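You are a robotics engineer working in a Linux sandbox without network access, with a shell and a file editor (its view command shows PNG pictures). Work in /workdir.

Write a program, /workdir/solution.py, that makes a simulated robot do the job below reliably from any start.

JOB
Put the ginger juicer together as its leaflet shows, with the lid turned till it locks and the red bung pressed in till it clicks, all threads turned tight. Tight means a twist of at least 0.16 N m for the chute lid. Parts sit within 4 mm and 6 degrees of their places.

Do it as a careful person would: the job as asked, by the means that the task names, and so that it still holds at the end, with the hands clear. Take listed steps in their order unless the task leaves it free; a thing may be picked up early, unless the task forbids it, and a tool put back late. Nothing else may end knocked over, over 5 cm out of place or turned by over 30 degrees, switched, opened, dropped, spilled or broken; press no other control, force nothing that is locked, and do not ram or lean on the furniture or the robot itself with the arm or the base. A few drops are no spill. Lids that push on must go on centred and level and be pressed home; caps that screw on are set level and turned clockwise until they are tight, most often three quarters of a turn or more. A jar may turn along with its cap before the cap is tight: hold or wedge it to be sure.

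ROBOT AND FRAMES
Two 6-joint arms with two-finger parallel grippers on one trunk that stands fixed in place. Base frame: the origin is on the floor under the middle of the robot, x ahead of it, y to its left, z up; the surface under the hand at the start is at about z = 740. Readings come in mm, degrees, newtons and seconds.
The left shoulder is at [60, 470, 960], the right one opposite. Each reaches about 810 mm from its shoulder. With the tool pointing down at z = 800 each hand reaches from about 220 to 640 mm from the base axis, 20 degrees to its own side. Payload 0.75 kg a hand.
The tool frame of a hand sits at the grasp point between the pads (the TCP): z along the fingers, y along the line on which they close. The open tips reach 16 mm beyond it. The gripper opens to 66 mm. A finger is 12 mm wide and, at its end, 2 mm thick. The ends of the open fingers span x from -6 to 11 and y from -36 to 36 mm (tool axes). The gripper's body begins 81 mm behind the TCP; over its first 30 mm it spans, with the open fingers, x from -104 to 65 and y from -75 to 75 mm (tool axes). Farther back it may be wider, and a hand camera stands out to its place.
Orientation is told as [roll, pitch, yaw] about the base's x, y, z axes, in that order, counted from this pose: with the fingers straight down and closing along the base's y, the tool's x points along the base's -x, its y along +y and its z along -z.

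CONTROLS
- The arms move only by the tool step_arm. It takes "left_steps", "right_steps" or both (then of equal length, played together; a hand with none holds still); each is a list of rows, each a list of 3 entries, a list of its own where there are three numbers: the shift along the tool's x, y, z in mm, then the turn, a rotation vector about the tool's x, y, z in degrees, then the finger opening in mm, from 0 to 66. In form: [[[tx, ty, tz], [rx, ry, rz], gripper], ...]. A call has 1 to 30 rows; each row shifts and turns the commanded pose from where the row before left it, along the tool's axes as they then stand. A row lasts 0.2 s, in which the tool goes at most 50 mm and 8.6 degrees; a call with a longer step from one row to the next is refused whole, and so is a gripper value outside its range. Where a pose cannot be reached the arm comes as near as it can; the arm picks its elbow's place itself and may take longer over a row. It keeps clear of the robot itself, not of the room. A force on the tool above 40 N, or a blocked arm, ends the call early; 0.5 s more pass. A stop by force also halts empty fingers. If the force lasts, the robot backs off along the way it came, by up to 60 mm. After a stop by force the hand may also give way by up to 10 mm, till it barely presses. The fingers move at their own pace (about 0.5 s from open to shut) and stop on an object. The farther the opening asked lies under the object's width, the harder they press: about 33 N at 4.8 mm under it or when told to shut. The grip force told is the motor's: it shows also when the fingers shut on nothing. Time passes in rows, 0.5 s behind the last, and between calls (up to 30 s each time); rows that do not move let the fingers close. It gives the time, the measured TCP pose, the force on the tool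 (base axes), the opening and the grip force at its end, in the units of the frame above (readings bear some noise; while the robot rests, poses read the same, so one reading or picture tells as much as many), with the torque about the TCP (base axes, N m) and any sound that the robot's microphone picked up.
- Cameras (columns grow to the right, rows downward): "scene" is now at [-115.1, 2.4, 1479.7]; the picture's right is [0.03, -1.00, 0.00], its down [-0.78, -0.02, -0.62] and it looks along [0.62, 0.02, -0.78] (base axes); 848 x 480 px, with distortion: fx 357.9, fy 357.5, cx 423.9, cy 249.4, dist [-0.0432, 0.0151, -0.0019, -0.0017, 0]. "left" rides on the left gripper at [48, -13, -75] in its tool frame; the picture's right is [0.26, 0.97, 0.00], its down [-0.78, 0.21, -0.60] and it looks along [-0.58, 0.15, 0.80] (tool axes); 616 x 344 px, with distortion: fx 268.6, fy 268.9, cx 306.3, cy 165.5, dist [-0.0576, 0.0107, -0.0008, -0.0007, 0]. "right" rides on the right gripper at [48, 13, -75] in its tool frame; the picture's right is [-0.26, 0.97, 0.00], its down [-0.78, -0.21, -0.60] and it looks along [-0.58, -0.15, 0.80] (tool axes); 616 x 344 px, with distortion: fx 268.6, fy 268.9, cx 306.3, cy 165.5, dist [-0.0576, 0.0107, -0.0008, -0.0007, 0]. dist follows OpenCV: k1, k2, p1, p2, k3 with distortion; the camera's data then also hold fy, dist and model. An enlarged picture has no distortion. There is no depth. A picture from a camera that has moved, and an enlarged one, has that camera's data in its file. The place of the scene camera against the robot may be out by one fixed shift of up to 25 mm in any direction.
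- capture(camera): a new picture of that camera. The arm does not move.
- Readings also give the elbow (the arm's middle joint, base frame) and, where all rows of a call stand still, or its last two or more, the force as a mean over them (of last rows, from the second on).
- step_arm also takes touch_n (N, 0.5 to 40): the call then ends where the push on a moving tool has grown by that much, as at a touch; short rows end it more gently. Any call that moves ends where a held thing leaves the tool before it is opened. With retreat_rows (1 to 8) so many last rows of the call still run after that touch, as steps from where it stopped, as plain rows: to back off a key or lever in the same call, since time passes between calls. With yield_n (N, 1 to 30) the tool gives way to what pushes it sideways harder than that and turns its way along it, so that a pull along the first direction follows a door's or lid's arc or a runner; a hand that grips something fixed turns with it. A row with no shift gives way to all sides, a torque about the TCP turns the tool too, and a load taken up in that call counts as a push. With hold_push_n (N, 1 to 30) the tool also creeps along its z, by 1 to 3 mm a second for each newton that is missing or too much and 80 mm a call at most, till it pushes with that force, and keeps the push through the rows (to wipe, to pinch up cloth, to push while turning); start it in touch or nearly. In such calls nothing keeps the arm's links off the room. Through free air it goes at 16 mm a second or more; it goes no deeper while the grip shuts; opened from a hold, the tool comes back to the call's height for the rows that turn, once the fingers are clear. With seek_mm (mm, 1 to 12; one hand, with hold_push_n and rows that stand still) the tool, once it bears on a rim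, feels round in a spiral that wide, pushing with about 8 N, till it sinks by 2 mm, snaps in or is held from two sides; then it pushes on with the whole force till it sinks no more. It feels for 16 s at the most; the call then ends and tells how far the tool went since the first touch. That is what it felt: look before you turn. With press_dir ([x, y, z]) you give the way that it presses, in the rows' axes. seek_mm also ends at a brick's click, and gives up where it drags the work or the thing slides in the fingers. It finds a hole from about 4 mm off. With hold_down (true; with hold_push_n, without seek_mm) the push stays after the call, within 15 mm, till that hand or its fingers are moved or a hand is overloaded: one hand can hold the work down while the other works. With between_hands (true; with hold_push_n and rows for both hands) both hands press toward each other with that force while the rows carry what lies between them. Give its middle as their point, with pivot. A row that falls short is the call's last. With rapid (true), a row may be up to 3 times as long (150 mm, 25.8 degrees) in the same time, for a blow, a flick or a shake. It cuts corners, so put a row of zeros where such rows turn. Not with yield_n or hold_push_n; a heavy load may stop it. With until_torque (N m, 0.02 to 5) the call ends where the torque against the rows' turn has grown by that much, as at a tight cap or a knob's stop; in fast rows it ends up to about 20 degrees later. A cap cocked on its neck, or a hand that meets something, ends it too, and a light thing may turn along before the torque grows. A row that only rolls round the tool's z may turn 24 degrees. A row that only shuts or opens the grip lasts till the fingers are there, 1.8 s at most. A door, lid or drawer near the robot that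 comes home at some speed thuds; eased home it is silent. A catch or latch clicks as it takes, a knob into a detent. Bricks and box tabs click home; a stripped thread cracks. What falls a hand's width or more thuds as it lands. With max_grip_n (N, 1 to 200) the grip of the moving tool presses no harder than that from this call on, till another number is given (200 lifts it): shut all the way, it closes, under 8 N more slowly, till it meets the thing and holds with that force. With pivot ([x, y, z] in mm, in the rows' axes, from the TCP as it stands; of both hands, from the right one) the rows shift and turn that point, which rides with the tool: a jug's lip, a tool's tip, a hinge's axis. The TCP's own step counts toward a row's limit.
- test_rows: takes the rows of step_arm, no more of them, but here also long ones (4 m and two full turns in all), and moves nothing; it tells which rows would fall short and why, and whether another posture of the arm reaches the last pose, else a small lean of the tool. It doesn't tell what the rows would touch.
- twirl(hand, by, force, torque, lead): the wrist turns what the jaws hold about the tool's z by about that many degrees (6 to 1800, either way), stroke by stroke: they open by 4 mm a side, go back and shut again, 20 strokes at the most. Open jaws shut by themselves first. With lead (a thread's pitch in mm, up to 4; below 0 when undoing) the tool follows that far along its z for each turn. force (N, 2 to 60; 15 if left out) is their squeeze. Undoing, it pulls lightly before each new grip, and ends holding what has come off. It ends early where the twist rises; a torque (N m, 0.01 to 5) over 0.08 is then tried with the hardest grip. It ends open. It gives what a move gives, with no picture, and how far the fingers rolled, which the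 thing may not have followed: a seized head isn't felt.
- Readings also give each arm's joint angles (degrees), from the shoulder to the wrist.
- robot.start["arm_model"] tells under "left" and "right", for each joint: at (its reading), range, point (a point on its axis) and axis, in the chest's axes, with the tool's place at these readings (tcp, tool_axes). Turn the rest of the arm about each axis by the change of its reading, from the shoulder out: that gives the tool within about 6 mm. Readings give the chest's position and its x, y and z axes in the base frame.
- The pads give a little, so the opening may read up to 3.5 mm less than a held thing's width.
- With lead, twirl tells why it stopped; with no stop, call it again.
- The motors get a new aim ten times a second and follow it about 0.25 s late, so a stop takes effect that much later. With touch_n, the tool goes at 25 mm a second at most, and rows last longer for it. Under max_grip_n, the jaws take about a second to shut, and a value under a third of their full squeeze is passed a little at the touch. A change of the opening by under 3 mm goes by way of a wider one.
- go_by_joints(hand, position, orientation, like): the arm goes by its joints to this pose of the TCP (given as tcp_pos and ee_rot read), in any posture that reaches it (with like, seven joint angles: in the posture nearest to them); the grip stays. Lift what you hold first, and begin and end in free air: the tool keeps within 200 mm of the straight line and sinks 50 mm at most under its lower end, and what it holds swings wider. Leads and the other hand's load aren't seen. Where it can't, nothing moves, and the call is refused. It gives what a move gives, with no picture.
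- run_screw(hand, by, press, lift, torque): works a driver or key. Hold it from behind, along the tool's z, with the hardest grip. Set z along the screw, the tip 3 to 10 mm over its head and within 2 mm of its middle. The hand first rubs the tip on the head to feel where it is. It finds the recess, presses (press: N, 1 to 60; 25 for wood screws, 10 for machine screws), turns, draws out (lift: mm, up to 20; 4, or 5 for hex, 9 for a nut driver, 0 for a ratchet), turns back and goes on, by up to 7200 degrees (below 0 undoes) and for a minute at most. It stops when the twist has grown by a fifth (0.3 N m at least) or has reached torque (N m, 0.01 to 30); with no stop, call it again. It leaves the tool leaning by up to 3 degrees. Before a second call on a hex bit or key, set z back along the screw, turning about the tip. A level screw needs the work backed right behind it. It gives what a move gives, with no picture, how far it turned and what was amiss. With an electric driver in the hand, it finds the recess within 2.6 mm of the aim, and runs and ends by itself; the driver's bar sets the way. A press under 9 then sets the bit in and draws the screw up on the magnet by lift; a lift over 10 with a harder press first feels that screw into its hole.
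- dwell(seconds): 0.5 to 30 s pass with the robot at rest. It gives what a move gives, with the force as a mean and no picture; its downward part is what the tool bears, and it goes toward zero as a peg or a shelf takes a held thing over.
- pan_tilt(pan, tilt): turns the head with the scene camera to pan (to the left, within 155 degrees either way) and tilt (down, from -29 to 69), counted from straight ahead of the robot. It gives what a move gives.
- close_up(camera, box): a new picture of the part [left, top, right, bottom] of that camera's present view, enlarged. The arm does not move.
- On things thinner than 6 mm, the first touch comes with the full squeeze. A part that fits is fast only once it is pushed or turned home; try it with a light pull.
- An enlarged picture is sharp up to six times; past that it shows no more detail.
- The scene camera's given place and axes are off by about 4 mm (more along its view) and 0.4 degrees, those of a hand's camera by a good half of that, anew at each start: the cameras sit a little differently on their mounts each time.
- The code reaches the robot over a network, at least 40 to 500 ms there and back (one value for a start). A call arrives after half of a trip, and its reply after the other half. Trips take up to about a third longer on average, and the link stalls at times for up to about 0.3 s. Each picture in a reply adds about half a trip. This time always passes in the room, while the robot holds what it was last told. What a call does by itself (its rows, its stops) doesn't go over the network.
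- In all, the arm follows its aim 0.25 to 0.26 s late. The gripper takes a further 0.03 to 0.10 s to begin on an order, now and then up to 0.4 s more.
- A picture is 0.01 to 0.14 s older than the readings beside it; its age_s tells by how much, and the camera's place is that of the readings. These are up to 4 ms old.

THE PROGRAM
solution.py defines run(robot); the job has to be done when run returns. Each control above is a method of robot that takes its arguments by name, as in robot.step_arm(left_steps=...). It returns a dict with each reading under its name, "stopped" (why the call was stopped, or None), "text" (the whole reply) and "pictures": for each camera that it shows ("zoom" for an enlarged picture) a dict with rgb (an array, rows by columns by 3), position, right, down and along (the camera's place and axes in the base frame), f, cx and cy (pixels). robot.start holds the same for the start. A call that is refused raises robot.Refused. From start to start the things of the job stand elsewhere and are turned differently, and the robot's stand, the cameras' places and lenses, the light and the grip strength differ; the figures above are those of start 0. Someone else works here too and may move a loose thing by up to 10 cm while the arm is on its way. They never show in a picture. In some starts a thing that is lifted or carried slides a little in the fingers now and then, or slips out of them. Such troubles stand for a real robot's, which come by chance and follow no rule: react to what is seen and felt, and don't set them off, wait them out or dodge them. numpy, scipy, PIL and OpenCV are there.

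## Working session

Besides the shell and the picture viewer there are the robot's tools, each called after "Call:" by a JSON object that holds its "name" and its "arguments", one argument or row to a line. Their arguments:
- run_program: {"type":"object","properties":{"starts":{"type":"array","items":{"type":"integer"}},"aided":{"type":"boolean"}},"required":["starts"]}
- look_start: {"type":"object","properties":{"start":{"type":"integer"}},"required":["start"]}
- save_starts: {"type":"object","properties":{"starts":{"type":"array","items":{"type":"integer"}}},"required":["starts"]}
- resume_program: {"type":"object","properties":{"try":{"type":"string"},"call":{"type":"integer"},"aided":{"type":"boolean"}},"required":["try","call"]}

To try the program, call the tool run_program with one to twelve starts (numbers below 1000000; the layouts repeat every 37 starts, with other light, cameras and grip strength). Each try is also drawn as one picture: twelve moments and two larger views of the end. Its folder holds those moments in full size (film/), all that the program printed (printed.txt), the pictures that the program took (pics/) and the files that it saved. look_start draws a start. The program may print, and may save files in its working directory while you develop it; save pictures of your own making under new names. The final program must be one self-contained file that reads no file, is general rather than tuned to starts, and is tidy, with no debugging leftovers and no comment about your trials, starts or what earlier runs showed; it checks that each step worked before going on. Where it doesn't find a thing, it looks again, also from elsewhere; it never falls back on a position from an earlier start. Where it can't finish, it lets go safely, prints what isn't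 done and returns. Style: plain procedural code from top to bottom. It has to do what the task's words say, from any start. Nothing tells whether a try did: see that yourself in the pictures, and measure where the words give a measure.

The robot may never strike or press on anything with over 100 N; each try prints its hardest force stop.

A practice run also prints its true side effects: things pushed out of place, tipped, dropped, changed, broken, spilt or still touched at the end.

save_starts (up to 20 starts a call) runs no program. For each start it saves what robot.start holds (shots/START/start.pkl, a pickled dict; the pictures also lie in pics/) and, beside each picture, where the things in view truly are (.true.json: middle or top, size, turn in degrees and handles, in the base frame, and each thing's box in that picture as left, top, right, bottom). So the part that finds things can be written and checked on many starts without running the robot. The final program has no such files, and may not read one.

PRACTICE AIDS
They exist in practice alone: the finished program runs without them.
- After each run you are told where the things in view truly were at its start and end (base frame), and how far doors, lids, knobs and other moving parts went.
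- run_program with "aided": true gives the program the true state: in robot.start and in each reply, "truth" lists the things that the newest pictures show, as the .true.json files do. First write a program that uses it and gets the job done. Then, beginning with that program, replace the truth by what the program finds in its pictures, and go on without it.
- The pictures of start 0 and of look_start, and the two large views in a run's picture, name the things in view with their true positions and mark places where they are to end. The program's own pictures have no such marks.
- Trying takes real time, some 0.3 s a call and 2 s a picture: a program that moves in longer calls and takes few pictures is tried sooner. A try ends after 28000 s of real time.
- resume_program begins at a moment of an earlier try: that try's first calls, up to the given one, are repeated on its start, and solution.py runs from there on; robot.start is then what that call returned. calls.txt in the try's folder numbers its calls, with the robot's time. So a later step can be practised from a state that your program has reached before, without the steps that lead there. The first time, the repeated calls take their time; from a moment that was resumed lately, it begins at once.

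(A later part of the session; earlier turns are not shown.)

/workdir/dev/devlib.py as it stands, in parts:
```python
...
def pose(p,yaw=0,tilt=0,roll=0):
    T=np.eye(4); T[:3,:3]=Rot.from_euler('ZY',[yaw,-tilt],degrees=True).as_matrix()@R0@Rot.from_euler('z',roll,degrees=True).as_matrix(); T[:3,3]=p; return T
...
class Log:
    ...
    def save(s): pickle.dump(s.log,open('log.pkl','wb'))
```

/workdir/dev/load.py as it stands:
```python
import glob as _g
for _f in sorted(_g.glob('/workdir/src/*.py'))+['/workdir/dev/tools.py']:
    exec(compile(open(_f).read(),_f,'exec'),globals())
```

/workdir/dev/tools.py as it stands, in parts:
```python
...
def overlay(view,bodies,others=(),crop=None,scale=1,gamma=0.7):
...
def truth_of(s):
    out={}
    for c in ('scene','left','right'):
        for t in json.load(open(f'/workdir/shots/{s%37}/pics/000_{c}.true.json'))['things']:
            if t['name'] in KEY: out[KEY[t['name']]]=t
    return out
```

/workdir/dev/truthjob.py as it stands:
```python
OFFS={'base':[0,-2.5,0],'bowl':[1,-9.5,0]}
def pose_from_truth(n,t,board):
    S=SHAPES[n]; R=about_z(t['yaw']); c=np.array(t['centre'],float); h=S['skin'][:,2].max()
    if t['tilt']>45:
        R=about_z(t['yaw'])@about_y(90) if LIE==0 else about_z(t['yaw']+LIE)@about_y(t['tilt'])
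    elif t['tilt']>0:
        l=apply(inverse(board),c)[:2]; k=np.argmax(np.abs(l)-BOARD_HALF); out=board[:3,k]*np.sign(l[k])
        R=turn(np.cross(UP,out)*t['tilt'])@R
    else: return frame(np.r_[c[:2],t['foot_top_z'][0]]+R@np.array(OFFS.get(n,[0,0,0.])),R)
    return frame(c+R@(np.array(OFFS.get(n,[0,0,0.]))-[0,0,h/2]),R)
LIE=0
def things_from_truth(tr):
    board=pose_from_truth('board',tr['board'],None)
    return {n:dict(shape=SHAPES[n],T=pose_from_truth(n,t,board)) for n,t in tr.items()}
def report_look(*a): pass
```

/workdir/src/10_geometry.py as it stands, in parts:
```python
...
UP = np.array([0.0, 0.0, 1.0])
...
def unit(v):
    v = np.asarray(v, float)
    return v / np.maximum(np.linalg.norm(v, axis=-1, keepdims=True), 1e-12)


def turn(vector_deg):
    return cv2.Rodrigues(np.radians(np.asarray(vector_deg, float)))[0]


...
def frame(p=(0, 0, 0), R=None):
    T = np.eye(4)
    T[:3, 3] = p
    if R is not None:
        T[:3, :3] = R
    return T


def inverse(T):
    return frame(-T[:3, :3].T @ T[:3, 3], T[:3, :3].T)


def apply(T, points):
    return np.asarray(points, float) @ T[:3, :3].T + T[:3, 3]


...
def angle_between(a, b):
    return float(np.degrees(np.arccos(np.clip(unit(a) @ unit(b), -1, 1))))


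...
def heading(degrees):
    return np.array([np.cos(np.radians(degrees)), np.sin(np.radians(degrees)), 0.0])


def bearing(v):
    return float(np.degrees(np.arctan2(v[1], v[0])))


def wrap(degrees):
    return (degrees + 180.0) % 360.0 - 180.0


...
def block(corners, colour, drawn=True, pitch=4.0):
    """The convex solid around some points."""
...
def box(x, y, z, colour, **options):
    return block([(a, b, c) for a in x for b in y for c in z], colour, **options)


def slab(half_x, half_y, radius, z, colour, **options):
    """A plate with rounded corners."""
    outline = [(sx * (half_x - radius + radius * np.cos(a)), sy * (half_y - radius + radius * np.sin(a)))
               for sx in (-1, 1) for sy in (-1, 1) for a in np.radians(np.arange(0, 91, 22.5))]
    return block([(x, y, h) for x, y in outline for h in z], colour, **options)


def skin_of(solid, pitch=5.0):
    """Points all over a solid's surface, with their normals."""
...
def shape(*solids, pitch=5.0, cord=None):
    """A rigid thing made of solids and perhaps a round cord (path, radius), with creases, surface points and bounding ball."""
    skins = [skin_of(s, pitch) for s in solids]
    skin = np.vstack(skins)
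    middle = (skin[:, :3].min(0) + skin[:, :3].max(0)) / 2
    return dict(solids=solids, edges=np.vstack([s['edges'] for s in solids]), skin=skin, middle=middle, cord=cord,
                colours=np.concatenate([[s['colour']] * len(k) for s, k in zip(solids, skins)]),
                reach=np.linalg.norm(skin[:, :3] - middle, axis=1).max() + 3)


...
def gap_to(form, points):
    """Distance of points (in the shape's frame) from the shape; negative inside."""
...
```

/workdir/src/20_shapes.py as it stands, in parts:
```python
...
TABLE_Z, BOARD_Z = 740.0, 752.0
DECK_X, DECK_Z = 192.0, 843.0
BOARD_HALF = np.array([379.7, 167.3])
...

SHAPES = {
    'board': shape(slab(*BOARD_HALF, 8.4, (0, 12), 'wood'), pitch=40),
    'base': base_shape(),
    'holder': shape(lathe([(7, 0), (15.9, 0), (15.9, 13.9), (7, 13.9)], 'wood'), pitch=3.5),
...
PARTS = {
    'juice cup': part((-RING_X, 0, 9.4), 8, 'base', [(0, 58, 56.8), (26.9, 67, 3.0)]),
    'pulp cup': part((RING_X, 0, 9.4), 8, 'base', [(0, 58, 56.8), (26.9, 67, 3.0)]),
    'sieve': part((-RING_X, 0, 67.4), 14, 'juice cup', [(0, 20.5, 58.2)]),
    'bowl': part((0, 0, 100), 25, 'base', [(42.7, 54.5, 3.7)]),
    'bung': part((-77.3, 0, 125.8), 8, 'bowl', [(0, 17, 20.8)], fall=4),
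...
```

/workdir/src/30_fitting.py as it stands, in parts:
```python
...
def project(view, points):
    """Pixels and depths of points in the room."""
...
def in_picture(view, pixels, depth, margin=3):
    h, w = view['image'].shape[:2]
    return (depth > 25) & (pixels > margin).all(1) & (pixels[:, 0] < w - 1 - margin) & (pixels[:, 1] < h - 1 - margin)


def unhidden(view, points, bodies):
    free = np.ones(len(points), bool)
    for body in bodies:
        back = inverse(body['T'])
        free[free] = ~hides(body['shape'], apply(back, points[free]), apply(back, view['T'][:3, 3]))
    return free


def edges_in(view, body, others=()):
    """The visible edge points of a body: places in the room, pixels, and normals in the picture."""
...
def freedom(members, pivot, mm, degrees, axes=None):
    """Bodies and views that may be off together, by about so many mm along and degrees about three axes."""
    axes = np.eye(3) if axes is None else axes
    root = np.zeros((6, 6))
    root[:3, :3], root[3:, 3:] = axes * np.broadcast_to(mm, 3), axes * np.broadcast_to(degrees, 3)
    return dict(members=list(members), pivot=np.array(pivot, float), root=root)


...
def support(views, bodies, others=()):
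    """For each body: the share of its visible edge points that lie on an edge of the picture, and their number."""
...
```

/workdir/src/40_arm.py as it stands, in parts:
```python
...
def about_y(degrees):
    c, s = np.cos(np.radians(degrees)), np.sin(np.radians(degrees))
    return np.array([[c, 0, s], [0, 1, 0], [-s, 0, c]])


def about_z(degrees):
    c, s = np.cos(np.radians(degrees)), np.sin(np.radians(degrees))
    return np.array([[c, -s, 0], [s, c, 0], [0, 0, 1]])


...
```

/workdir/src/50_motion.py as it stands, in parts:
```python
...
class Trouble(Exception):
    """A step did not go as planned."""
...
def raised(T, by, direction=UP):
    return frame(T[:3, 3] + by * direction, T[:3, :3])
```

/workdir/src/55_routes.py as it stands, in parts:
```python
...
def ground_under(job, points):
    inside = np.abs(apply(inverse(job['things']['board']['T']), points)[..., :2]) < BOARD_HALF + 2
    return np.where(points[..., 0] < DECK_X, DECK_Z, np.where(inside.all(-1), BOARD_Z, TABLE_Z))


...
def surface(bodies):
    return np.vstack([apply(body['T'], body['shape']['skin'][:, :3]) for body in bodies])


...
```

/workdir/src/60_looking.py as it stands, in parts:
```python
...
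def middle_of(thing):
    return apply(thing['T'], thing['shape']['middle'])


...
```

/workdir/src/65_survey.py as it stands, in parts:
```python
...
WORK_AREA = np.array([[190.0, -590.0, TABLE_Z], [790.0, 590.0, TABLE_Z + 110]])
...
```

```bash
cd /workdir && cat > /tmp/a.py <<'E'
exec(open('/workdir/dev/load.py').read())
P={3:[(237,41),(393,46)],4:[(278,50),(424,41)],6:[(278,48),(443,44)],10:[(249,52),(408,66)],27:[(303,42),(460,58)],22:[(277,59),(437,47)],19:[(243,49),(405,53)],30:[(183,52),(346,67)],32:[(280,46),(438,52)],35:[(260,40),(434,50)],1:[(253,50),(412,50)],13:[(215,47),(373,45)]}
for s,p in P.items():
    w,v=pickle.load(open(f'runs/027_start{s}/survey.pkl','rb')); p=np.array(p)/0.4
    d=np.c_[(p-v['c'])/v['f'],[1,1]]@v['T'][:3,:3].T; X=v['T'][:3,3]+d*((740-v['T'][2,3])/d[:,2:]); t=truth_of(s)
    print(s,X[:,:2].round().ravel(),'board',t['board']['centre'][:2],'rel',(X[:,0]-t['board']['centre'][0]).round(),'base',t['base']['centre'][:2], [(n,q['tilt'],q['foot_top_z']) for n,q in t.items() if q['tilt']>40])
E
python3 /tmp/a.py
```

```text
3 [762. 345. 743. -75.] board [480.0, 80.0] rel [282. 263.] base [584.0, 78.0] [('pusher', 82, [725.0, 794.0])]
4 [ 726.  230.  762. -158.] board [527.0, 44.0] rel [199. 235.] base [600.0, 48.0] [('pusher', 82, [725.0, 794.0])]
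6 [ 734.  231.  750. -208.] board [477.0, -10.0] rel [257. 273.] base [572.0, -50.0] [('pusher', 82, [725.0, 794.0])]
10 [ 718.  305.  665. -109.] board [430.0, 30.0] rel [288. 235.] base [493.0, 30.0] [('juice cup', 90, [734.0, 801.0])]
27 [ 758.  167.  695. -246.] board [466.0, -79.0] rel [292. 229.] base [525.0, -49.0] [('juice cup', 90, [734.0, 801.0])]
22 [ 692.  228.  739. -191.] board [430.0, 30.0] rel [262. 309.] base [493.0, 30.0] []
19 [ 730.  323.  715. -105.] board [430.0, 130.0] rel [300. 285.] base [493.0, 130.0] []
30 [718. 478. 662.  49.] board [429.0, 135.0] rel [289. 233.] base [491.0, 133.0] []
32 [ 743.  227.  719. -191.] board [477.0, -32.0] rel [266. 242.] base [540.0, -32.0] [('pusher', 82, [729.0, 790.0])]
35 [ 766.  284.  727. -182.] board [481.0, 49.0] rel [285. 246.] base [544.0, 106.0] [('pusher', 82, [729.0, 790.0])]
1 [ 726.  295.  727. -124.] board [480.0, -70.0] rel [246. 247.] base [543.0, -70.0] []
13 [738. 398. 747. -22.] board [480.0, 155.0] rel [258. 267.] base [543.0, 154.0] []
```

```bash
cd /workdir && cat > /tmp/a.py <<'E'
exec(open('/workdir/dev/load.py').read())
w,v=pickle.load(open(f'runs/027_start10/survey.pkl','rb'))
a=cv2.resize(w['image'][50:230,300:520],None,fx=5,fy=5,interpolation=cv2.INTER_CUBIC)
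b=cv2.resize(v['image'][0:200,600:1060],None,fx=2.4,fy=2.4,interpolation=cv2.INTER_CUBIC)
M=np.zeros((900+480,1104,3),np.uint8); M[:900,:1100]=a; M[900:]=b; Image.fromarray(M).save('/tmp/m.png')
E
python3 /tmp/a.py
```

```text
(no output)
```

View /tmp/m.png

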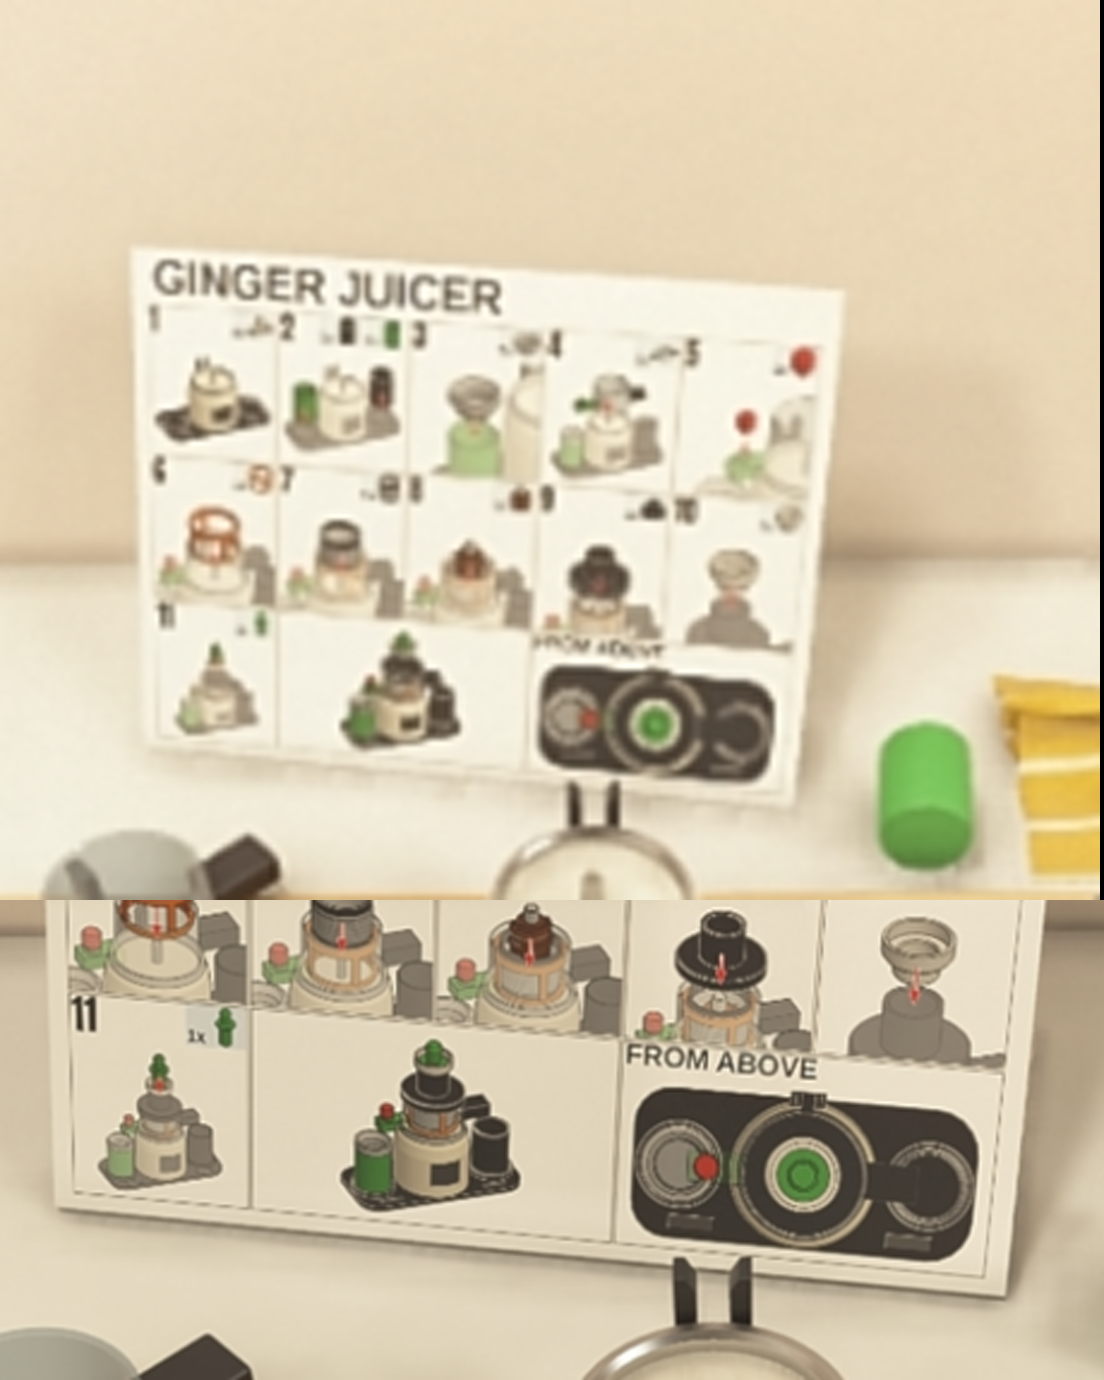

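```bash
cd /workdir && cat > /tmp/a.py <<'E'
exec(open('/workdir/dev/load.py').read())
from scipy.optimize import least_squares
w,v=pickle.load(open(f'runs/027_start10/survey.pkl','rb'))
for q in (w,v): q['T']=frame([3.9,10.5,4.9])@q['T']
top=np.array([(131,247),(843,290)])/5+[300,50]-0.5
bot=np.array([(57,308),(1005,395)])/2.4+[600,0]-0.5
def TT(p): return frame([p[0],p[1],740],about_z(p[2])@about_y(p[3]))
def res(p):
    T=TT(p); W,H=p[4:]
    return np.r_[(project(w,apply(T,[[0,W/2,H],[0,-W/2,H]]))[0]-top).ravel()*3,(project(v,apply(T,[[0,W/2,0],[0,-W/2,0]]))[0]-bot).ravel()]
r=least_squares(res,[700,100,0,25,420,297]); print(r.x,r.fun)
T=TT(r.x)
def bp(px):
    px=np.array(px)/2.4+[600,0]; d=np.c_[(px-v['c'])/v['f'],np.ones(len(px))]@v['T'][:3,:3].T
    o=apply(inverse(T),v['T'][:3,3]); d=d@T[:3,:3]; return (o-d*(o[0]/d[:,:1]))[:,1:].round(1).tolist()
print('panel',bp([(634,262),(978,285),(805,197),(795,349)]))
print('grid',bp([(75,292),(985,377),(70,97),(1003,173),(250,307),(612,341)]))
print('draw',bp([(340,280),(520,280),(440,312),(433,170),(372,265),(492,255)]))
E
python3 /tmp/a.py
```

```text
[702.42 109.46  -7.36  29.54 417.82 300.72] [ 0.03 -0.47  0.29  0.49 -0.06  0.55 -0.3  -0.57]
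panel [[-46.7, 42.9], [-193.3, 45.6], [-117.7, 76.5], [-118.1, 11.4]]
grid [[200.4, 8.5], [-200.0, 6.5], [199.9, 93.0], [-199.2, 93.1], [121.5, 8.7], [-38.7, 7.8]]
draw [[81.4, 24.1], [2.3, 30.9], [37.0, 13.9], [41.3, 74.8], [67.3, 31.8], [14.9, 40.6]]
```

```bash
cd /workdir && python3 - <<'E'
s=open('src/20_shapes.py').read()
s=s.replace('''SHAPES = {
    'board': shape(slab(*BOARD_HALF, 8.4, (0, 12), 'wood'), pitch=40),
''','''def leaflet_shape():
    def leaning(solid, middle, colour, **options):
        return block((solid['corners'][:, ::-1] + middle) @ turn([0, -30, 0]), colour, **options)
    return shape(leaning(box((-149, 149), (-209, 209), (0, 2), 'white'), (0, 0, 149), 'white'),
                 leaning(slab(32.5, 73.3, 18, (-1, 0), 'dark'), (0, -120, 44), 'dark'),
                 leaning(slab(12, 32, 8, (-1, 0), 'dark'), (0, 40, 32), 'dark', drawn=False), pitch=14)


SHAPES = {
    'board': shape(slab(*BOARD_HALF, 8.4, (0, 12), 'wood'), pitch=40),
    'leaflet': leaflet_shape(),
''')
open('src/20_shapes.py','w').write(s)
s=open('src/65_survey.py').read()
s+='''

def pixels_at(view, layer, points):
    """What a layer of the view holds where these points show, and whether they do show."""
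    pixels, depth = project(view, points.reshape(-1, 3))
    shown = in_picture(view, pixels, depth)
    column, row = np.where(shown[:, None], pixels + 0.5, 0).astype(int).T
    return layer[row, column].reshape(points.shape[:-1] + layer.shape[2:]), shown.reshape(points.shape[:-1])


def ground_grid(pitch):
    axes = [np.arange(low, high, pitch) for low, high in WORK_AREA.T[:2]]
    return np.stack(np.meshgrid(*axes, [BOARD_Z], indexing='ij'), -1)[:, :, 0]


def find_board(job, view):
    """Find the wooden board on the white table, and by its known size the height and lean of the head's camera."""
    grid, options = ground_grid(4.0), []
    middle = grid.mean((0, 1))
    inner, outer = (tuple(((BOARD_HALF + band) / 2).astype(int).tolist()) for band in (0, 24))
    for yaw in np.arange(-15, 15.1, 1.5):
        places = middle + (grid - middle) @ about_z(-yaw)
        colour = pixels_at(view, view['image'], places)[0] + 6
        warmth = np.log(colour[..., 0] / colour[..., 2])
        wood = (np.abs(warmth - np.percentile(warmth, 20) - 0.44) < 0.22).astype(np.float32)
        merit = 2 * cv2.boxFilter(wood, -1, inner, normalize=False) - 1.5 * cv2.boxFilter(wood, -1, outer, normalize=False)
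        options.append((merit.max(), frame(places.reshape(-1, 3)[merit.argmax()] - 12 * UP, about_z(yaw - 90))))
    board, before = dict(shape=SHAPES['board'], T=max(options, key=lambda option: option[0])[1]), view['T']
    for mm, degrees in ((12, 1.0), (2, 0.3)):
        share = fit([view], [board], [freedom([view], view['T'][:3, 3], [0.01, 0.01, mm], [0.4, 0.4, 0.01]),
                                      freedom([board], board['T'][:3, 3], [mm, mm, 0.01], [0.01, 0.01, degrees])], guesses=200)[0][0]
    if share < 0.4:
        raise Trouble('the board is not to be seen')
    job['things']['board'], job['scene shift'] = board, view['T'] @ inverse(before)
    job['scene']['T'] = view['T']


# Brightness, redness and yellowness of each material against the board's wood (logarithms), and how much they vary.
TONES = {'wood': ((-0.1, 0.04, 0.0), (0.3, 0.08, 0.09)), 'white': ((-0.02, -0.11, -0.24), (0.35, 0.07, 0.08)),
         'grey': ((-0.33, -0.09, -0.23), (0.22, 0.07, 0.08)), 'steel': ((-0.2, -0.07, -0.18), (0.4, 0.1, 0.12)),
         'clear': ((-0.29, -0.13, -0.24), (0.18, 0.07, 0.07)), 'mesh': ((-0.4, 0.0, -0.08), (0.25, 0.11, 0.16)),
         'dark': ((-1.35, -0.04, -0.18), (0.6, 0.13, 0.17)), 'green': ((-0.38, -0.6, 0.38), (0.5, 0.22, 0.22)),
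         'red': ((-0.8, 0.8, -0.06), (0.4, 0.25, 0.17)), 'orange': ((-0.38, 0.38, 0.52), (0.35, 0.16, 0.3)),
         'brown': ((-0.9, 0.28, 0.17), (0.3, 0.13, 0.19))}
DIRECTIONS = 6


def read_materials(job, view):
    """Add to a view how much each pixel looks like each material, and how near it is to an edge of each direction."""
    smooth = cv2.GaussianBlur(view['image'], (0, 0), 0.8) + 6
    grid = ground_grid(12.0).reshape(-1, 3)
    colour, shown = pixels_at(view, smooth, grid[ground_under(job, grid) == BOARD_Z])
    if shown.sum() < 20:
        raise Trouble('the board is not to be seen')
    colour = colour[shown]
    warmth = np.log(colour[:, 0] / colour[:, 2])
    wood = np.median(colour[colour[:, 1] * warmth.clip(0, 0.5) >= np.median(colour[:, 1] * warmth.clip(0, 0.5))], axis=0)
    tone = np.log(smooth / wood) @ np.float32([[0, 1, 0], [1, -1, 1], [0, 0, -1]])
    layers = [np.exp(-0.5 * (((tone - np.float32(mean)) / np.float32(spread)) ** 2).sum(2)) for mean, spread in TONES.values()]
    across, down = (cv2.Sobel(smooth, -1, *order, scale=0.25) for order in ((1, 0), (0, 1)))
    slopes = [np.linalg.norm(across * np.float32(np.cos(a)) + down * np.float32(np.sin(a)), axis=2)
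              for a in np.arange(DIRECTIONS) * np.pi / DIRECTIONS]
    steepest = np.max(slopes, axis=0) + 1e-3
    power = np.maximum(steepest / np.sqrt(0.4 + smooth.mean(2) / 200) - 5, 0)
    for slope in slopes:
        edge = power / (power + 14) * np.clip((slope / steepest - 0.75) / 0.2, 0, 1)
        layers.append(cv2.GaussianBlur(cv2.dilate(edge, np.ones((3, 3))), (0, 0), 1.5))
    view['layers'] = np.dstack(layers)


def covered_by(view, bodies):
    """Which pixels these bodies cover."""
    mask = np.zeros(view['image'].shape[:2], np.uint8)
    for body in bodies:
        for solid in body['shape']['solids']:
            pixels, depth = project(view, apply(body['T'], solid['skin'][:, :3]))
            if depth.min() > 20:
                cv2.fillConvexPoly(mask, cv2.convexHull(pixels.round().astype(np.int32)), 1)
    return mask > 0


def visible_skin(view, body, others=()):
    """Some surface points of a body that face the camera, their layers, and weights that give each material its say."""
    T, form = body['T'], body['shape']
    chosen = np.random.default_rng(0).permutation(len(form['skin']))[:900]
    skin, colours = form['skin'][chosen], form['colours'][chosen]
    points = apply(T, skin[:, :3] + 0.3 * skin[:, 3:])
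    keep = (unit(view['T'][:3, 3] - points) * (skin[:, 3:] @ T[:3, :3].T)).sum(1) > 0.3
    keep[keep] = in_picture(view, *project(view, points[keep]))
    keep[keep] = unhidden(view, points[keep], [body] + list(others))
    layers = np.array([list(TONES).index(colour) for colour in colours[keep][:130]], int)
    weights = np.bincount(layers)[layers] ** -0.5
    return points[keep][:130], layers, weights / max(weights.sum(), 1e-9)


def scan(view, covered, form, R, places):
    """How well a shape, turned by R, matches the view at each of these nearby places."""
    body = dict(shape=form, T=frame(places.mean(0), R))
    edges, _, normals = edges_in(dict(view, screens=[]), body)
    edges, normals = edges[::1 + len(edges) // 130], normals[::1 + len(edges) // 130]
    skin, layers, weights = visible_skin(view, body)
    if min(len(edges), len(skin)) < 10:
        return np.zeros(len(places))
    directions = np.round(np.arctan2(normals[:, 1], normals[:, 0]) / np.pi * DIRECTIONS).astype(int) % DIRECTIONS
    pixels, depth = project(view, (np.vstack([skin, edges]) + (places - places.mean(0))[:, None]).reshape(-1, 3))
    shown = in_picture(view, pixels, depth)
    column, row = np.where(shown[:, None], pixels + 0.5, 0).astype(int).T
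    values = view['layers'][row, column, np.tile(np.r_[layers, len(TONES) + directions], len(places))]
    values = np.where(shown & ~covered[row, column], values, 0.2).reshape(len(places), -1)
    return values @ np.r_[0.5 * weights, np.full(len(edges), 0.5 / len(edges))]


def resting_poses(job, name, places, fallen):
    """The ways in which a thing can stand, lean on the board's edge or lie: its turn, and its origin at the places."""
    points = SHAPES[name]['skin'][:, :3]
    yaws = {'base': range(0, 360, 10), 'bowl': range(0, 360, 12), 'leaflet': range(-24, 25, 4), 'auger': range(0, 360, 90)}
    level = np.c_[places[:, :2], np.full(len(places), TABLE_Z) if name == 'leaflet' else ground_under(job, places)]
    if fallen:
        tilts = np.arange(0, 183, 2)
        heights = np.array([-((points - points.mean(0)) @ turn([tilt, 0, 0])[2]).min() for tilt in tilts])
        for tilt in tilts[(heights == -maximum_filter(-heights, 15)) & (tilts > 30)].clip(0, 180):
            for yaw in range(0, 360, 15) if tilt < 170 or name == 'bowl' else (0,):
                R = about_z(yaw) @ turn([tilt, 0, 0])
                yield R, level - (R @ SHAPES[name]['middle']) * [1, 1, 0] - (points @ R[2]).min() * UP
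        return
    for yaw in yaws.get(name, (0,)):
        yield about_z(yaw), level + 6 * (name == 'bung') * UP
    if name in PARTS:
        board = job['things']['board']['T']
        local = apply(inverse(board), places)[:, :2]
        beyond = local - np.clip(local, -BOARD_HALF + 6, BOARD_HALF - 6)
        foot = np.hypot(*points[points[:, 2] < 3, :2].T).max()
        gap, side = np.linalg.norm(beyond, axis=1), np.round(np.degrees(np.arctan2(*beyond.T[::-1])) / 45) % 8
        for k in range(8):
            leaning = places[(side == k) & (gap > 0) & (gap < foot + 10)]
            for tilt in np.degrees(np.arcsin(np.minimum(12 / foot / np.array([1.1, 1.7]), 0.5))):
                R = turn(np.cross(UP, board[:3, :3] @ heading(45 * k)) * tilt)
                for yaw in yaws.get(name, (0,)):
                    yield R @ about_z(yaw), leaning * [1, 1, 0] + (TABLE_Z + foot * np.sin(np.radians(tilt))) * UP


def likely_poses(job, view, name, others, fallen, count=5):
    """The few resting poses in which a thing matches the view best."""
    form, eye = SHAPES[name], view['T'][:3, 3]
    covered = covered_by(view, others + view['screens'])
    places = ground_grid(3.5 if form['reach'] < 80 else 7.0).reshape(-1, 3)
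    middles = places + form['middle'][2] * UP * (not fallen) + form['middle'] * [1, 0, -0.6] * (name == 'leaflet')
    distance = np.linalg.norm(middles - eye, axis=1)
    keep = pixels_at(view, covered, middles)[1] & (places[:, 0] > DECK_X)
    size = 2 * form['reach'] * view['f'][0] / np.median(distance[keep]) if keep.any() else 1
    for colour in set(form['colours']) - {'steel', 'white', 'mesh'}:
        area = cv2.boxFilter(view['layers'][..., list(TONES).index(colour)] * ~covered, -1, (int(size) + 1,) * 2)
        keep &= pixels_at(view, area, middles)[0] > 0.07 * np.mean(form['colours'] == colour)
    found = []
    for R, origins in resting_poses(job, name, places[keep], fallen):
        cells = (origins[:, :2] // (0.17 * (eye[2] - BOARD_Z))) @ [1, 1000]
        for cell in np.unique(cells):
            scores = scan(view, covered, form, R, origins[cells == cell])
            found.append((scores.max(), frame(origins[cells == cell][scores.argmax()], R)))
    probes = form['skin'][::len(form['skin']) // 20, :3] * (1 if name in ('base', 'bowl', 'leaflet') else UP)
    chosen = []
    for score, T in sorted(found, key=lambda entry: -entry[0]):
        if all(np.linalg.norm(apply(T, probes) - apply(other, probes), axis=1).max() > 0.35 * form['reach'] for other in chosen):
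            chosen.append(T)
        if len(chosen) == count or score < 0.25:
            break
    return chosen


def likeness(view, thing, others):
    """From 0 to 1: how well the edges and colours in the view agree with a thing where it is thought to be."""
    share, count = support([view], [thing], others)[0]
    points, layers, weights = visible_skin(view, thing, others + view['screens'])
    colour = pixels_at(view, view['layers'], points)[0][np.arange(len(points)), layers] @ weights
    return (0.6 * share + 0.4 * min(colour / 0.6, 1)) * min(count / 40, 1)


def bring_to_rest(job, thing, eye):
    """Slide a thing along the line of sight till it just touches the board or the table."""
    points = apply(thing['T'], np.vstack([thing['shape']['edges'][:, :3], thing['shape']['skin'][:, :3]]))
    ray = unit(middle_of(thing) - eye)
    slides = np.arange(-30, 30, 0.5)
    gaps = np.array([(points[:, 2] + s * ray[2] - ground_under(job, points + s * ray)).min() for s in slides])
    thing['T'] = raised(thing['T'], slides[np.argmin(np.abs(gaps) + 0.04 * np.abs(slides))], ray)


def refine(job, view, name, T, others):
    """A thing fitted to the view from a rough pose."""
    thing, flat = dict(shape=SHAPES[name], T=T), T[2, 2] > 0.9999
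    spin = {'base': 5, 'bowl': 6, 'leaflet': 3, 'auger': 40}.get(name, 0.01)
    if flat:
        fit([view], [thing], [freedom([thing], T[:3, 3], [3, 3, 0.01], [0.01, 0.01, spin])], others)
        return thing
    for mm, degrees in ((3, 6), (1, 2)):
        fit([view], [thing], [freedom([thing], middle_of(thing), mm, [degrees, degrees, spin], thing['T'][:3, :3])], others, 40)
        bring_to_rest(job, thing, view['T'][:3, 3])
    return thing


def find(job, view, name):
    """Search a view for a thing in any resting pose, and note it if it is there."""
    others = [thing for other, thing in job['things'].items() if other not in (name, 'board')]
    best = (0.0, None)
    for fallen in (False, True) if name in PARTS else (False,):
        for T in likely_poses(job, view, name, others, fallen):
            thing = refine(job, view, name, T, others)
            points = surface([thing])[::5]
            if all(np.mean(gap_to(other['shape'], apply(inverse(other['T']), points)) < -2) < 0.05 for other in others):
                best = max(best, (likeness(view, thing, others), thing), key=lambda entry: entry[0])
                job.setdefault('cands', []).append((name, likeness(view, thing, others), thing['T']))  # dev
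        if best[0] > 0.85:
            break
    if best[0] > 0.6:
        job['things'][name] = best[1]
    return best[0] > 0.6
'''
open('src/65_survey.py','w').write(s)
s=open('src/10_geometry.py').read()
s=s.replace('''    skins = [skin_of(s, pitch) for s in solids]
    skin = np.vstack(skins)
''','''    solids = [dict(s, skin=skin_of(s, pitch)) for s in solids]
    skin = np.vstack([s['skin'] for s in solids])
''').replace("colours=np.concatenate([[s['colour']] * len(k) for s, k in zip(solids, skins)])","colours=np.concatenate([[s['colour']] * len(s['skin']) for s in solids])")
open('src/10_geometry.py','w').write(s)
E
cat > dev/test_survey.py <<'E'
exec(open('/workdir/dev/load.py').read()); exec(open('/workdir/dev/truthjob.py').read())
import sys
ORDER=['base','leaflet','bowl','lid','pulp cup','strainer','juice cup','pusher','cage','auger','bung','sieve','hopper']
for s in map(int,sys.argv[1:]):
    w,v=pickle.load(open(glob.glob(f'/workdir/runs/*_start{s}/survey.pkl')[0],'rb')); v['image']=v['image'].astype(np.float32)
    job=dict(scene=w,things={},mounted=[]); t0=time.time(); find_board(job,v); read_materials(job,v); tr=truth_of(s)
    b=job['things']['board']['T']; tb=pose_from_truth('board',tr['board'],None); fix=tb@inverse(b)
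    out=f"{s} cam {(job['scene shift']@v['T']-v['T'])[2,3]:.1f} board {(b[:2,3]-tb[:2,3]).round()} {time.time()-t0:.1f}s\n"
    for n in ORDER:
        t0=time.time(); job['cands']=[]; ok=find(job,v,n); C=sorted(job['cands'],key=lambda c:-c[1])
        far=[c[1] for c in C if np.linalg.norm(apply(c[2],SHAPES[n]['middle'])-apply(C[0][2],SHAPES[n]['middle']))>25 or angle_between(c[2][:3,2],C[0][2][:3,2])>40 or (n in('base','bowl') and angle_between(c[2][:3,0],C[0][2][:3,0])>30)]
        out+=f" {n[:4]} {C[0][1] if C else 0:.2f}/{far[0] if far else 0:.2f}"
        if not ok: out+=' MISSING'
        elif n in tr:
            T=fix@job['things'][n]['T']; c=apply(T,np.array([0,0,SHAPES[n]['skin'][:,2].max()/2+1])-np.array(OFFS.get(n,[0,0,0.])))
            e=np.linalg.norm(c-tr[n]['centre']); dt=angle_between(T[:3,2],UP)-tr[n]['tilt']; dy=wrap(bearing(T[:3,0])-tr[n]['yaw'])
            if e>2.5 or abs(dt)>3: out+=f" [e{e:.0f} t{dt:.0f}/{tr[n]['tilt']}]"
            if n=='auger' or n in('base','bowl') and abs(dy)>2: out+=f" [y{dy:.0f}]"
        if time.time()-t0>3: out+=f" {time.time()-t0:.0f}s"
        out+=';'
    print(out,flush=True); Image.fromarray(overlay(v,list(job['things'].values()))).save(f'/tmp/s{s}.png')
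E
export OMP_NUM_THREADS=1 OPENBLAS_NUM_THREADS=1; (python3 dev/test_survey.py 3 10 > /tmp/o1 2>&1 & python3 dev/test_survey.py 22 19 >/tmp/o2 2>&1; wait); cat /tmp/o1 /tmp/o2
```

```text
3 cam 4.8 board [10. 10.] 1.6s
 base 0.89/0.87 33s; leaf 0.87/0.73 11s; bowl 0.86/0.61 9s; lid 0.91/0.49; pulp 0.83/0.79 18s; stra 0.81/0.69 47s; juic 0.93/0.38; push 0.84/0.67 [e14 t0/82]; cage 0.85/0.34; auge 0.72/0.58 [e3 t1/25] [y60] 5s; bung 0.90/0.00; siev 0.86/0.70; hopp 0.97/0.56;
10 cam 6.0 board [ -5. -12.] 1.1s
 base 0.93/0.89 32s; leaf 0.88/0.74 10s; bowl 0.86/0.63 11s; lid 0.93/0.46; pulp 0.86/0.48; stra 0.84/0.68 51s; juic 0.90/0.85 5s; push 0.93/0.18; cage 0.91/0.24; auge 0.76/0.67 [y18]; bung 0.87/0.00; siev 0.93/0.70; hopp 0.95/0.52 5s;
22 cam 9.7 board [  7. -12.] 1.8s
 base 0.94/0.89 42s; leaf 0.88/0.70 10s; bowl 0.86/0.60 7s; lid 0.94/0.46; pulp 0.88/0.51; stra 0.84/0.70 45s; juic 0.84/0.81; push 0.93/0.00; cage 0.84/0.73; auge 0.86/0.38 [y-29]; bung 0.89/0.00; siev 0.84/0.72; hopp 0.73/0.71 64s;
19 cam 6.5 board [9. 7.] 1.5s
 base 0.92/0.88 37s; leaf 0.85/0.67 11s; bowl 0.85/0.57 9s; lid 0.92/0.51; pulp 0.83/0.77 15s; stra 0.84/0.68 49s; juic 0.91/0.66; push 0.90/0.49; cage 0.89/0.45; auge 0.87/0.36 [y33]; bung 0.88/0.00; siev 0.84/0.70; hopp 0.96/0.51;
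```

```bash
cd /workdir && ls src && python3 -c "
from PIL import Image
a=[Image.open(f'/tmp/s{s}.png').crop((300,0,1500,619)) for s in (3,22)]
M=Image.new('RGB',(1200,1238)); M.paste(a[0],(0,0)); M.paste(a[1],(0,619)); M.save('/tmp/m.png')"
```

```text
10_geometry.py
20_shapes.py
30_fitting.py
40_arm.py
50_motion.py
55_routes.py
60_looking.py
65_survey.py
70_planning.py
80_handling.py
85_fastening.py
```

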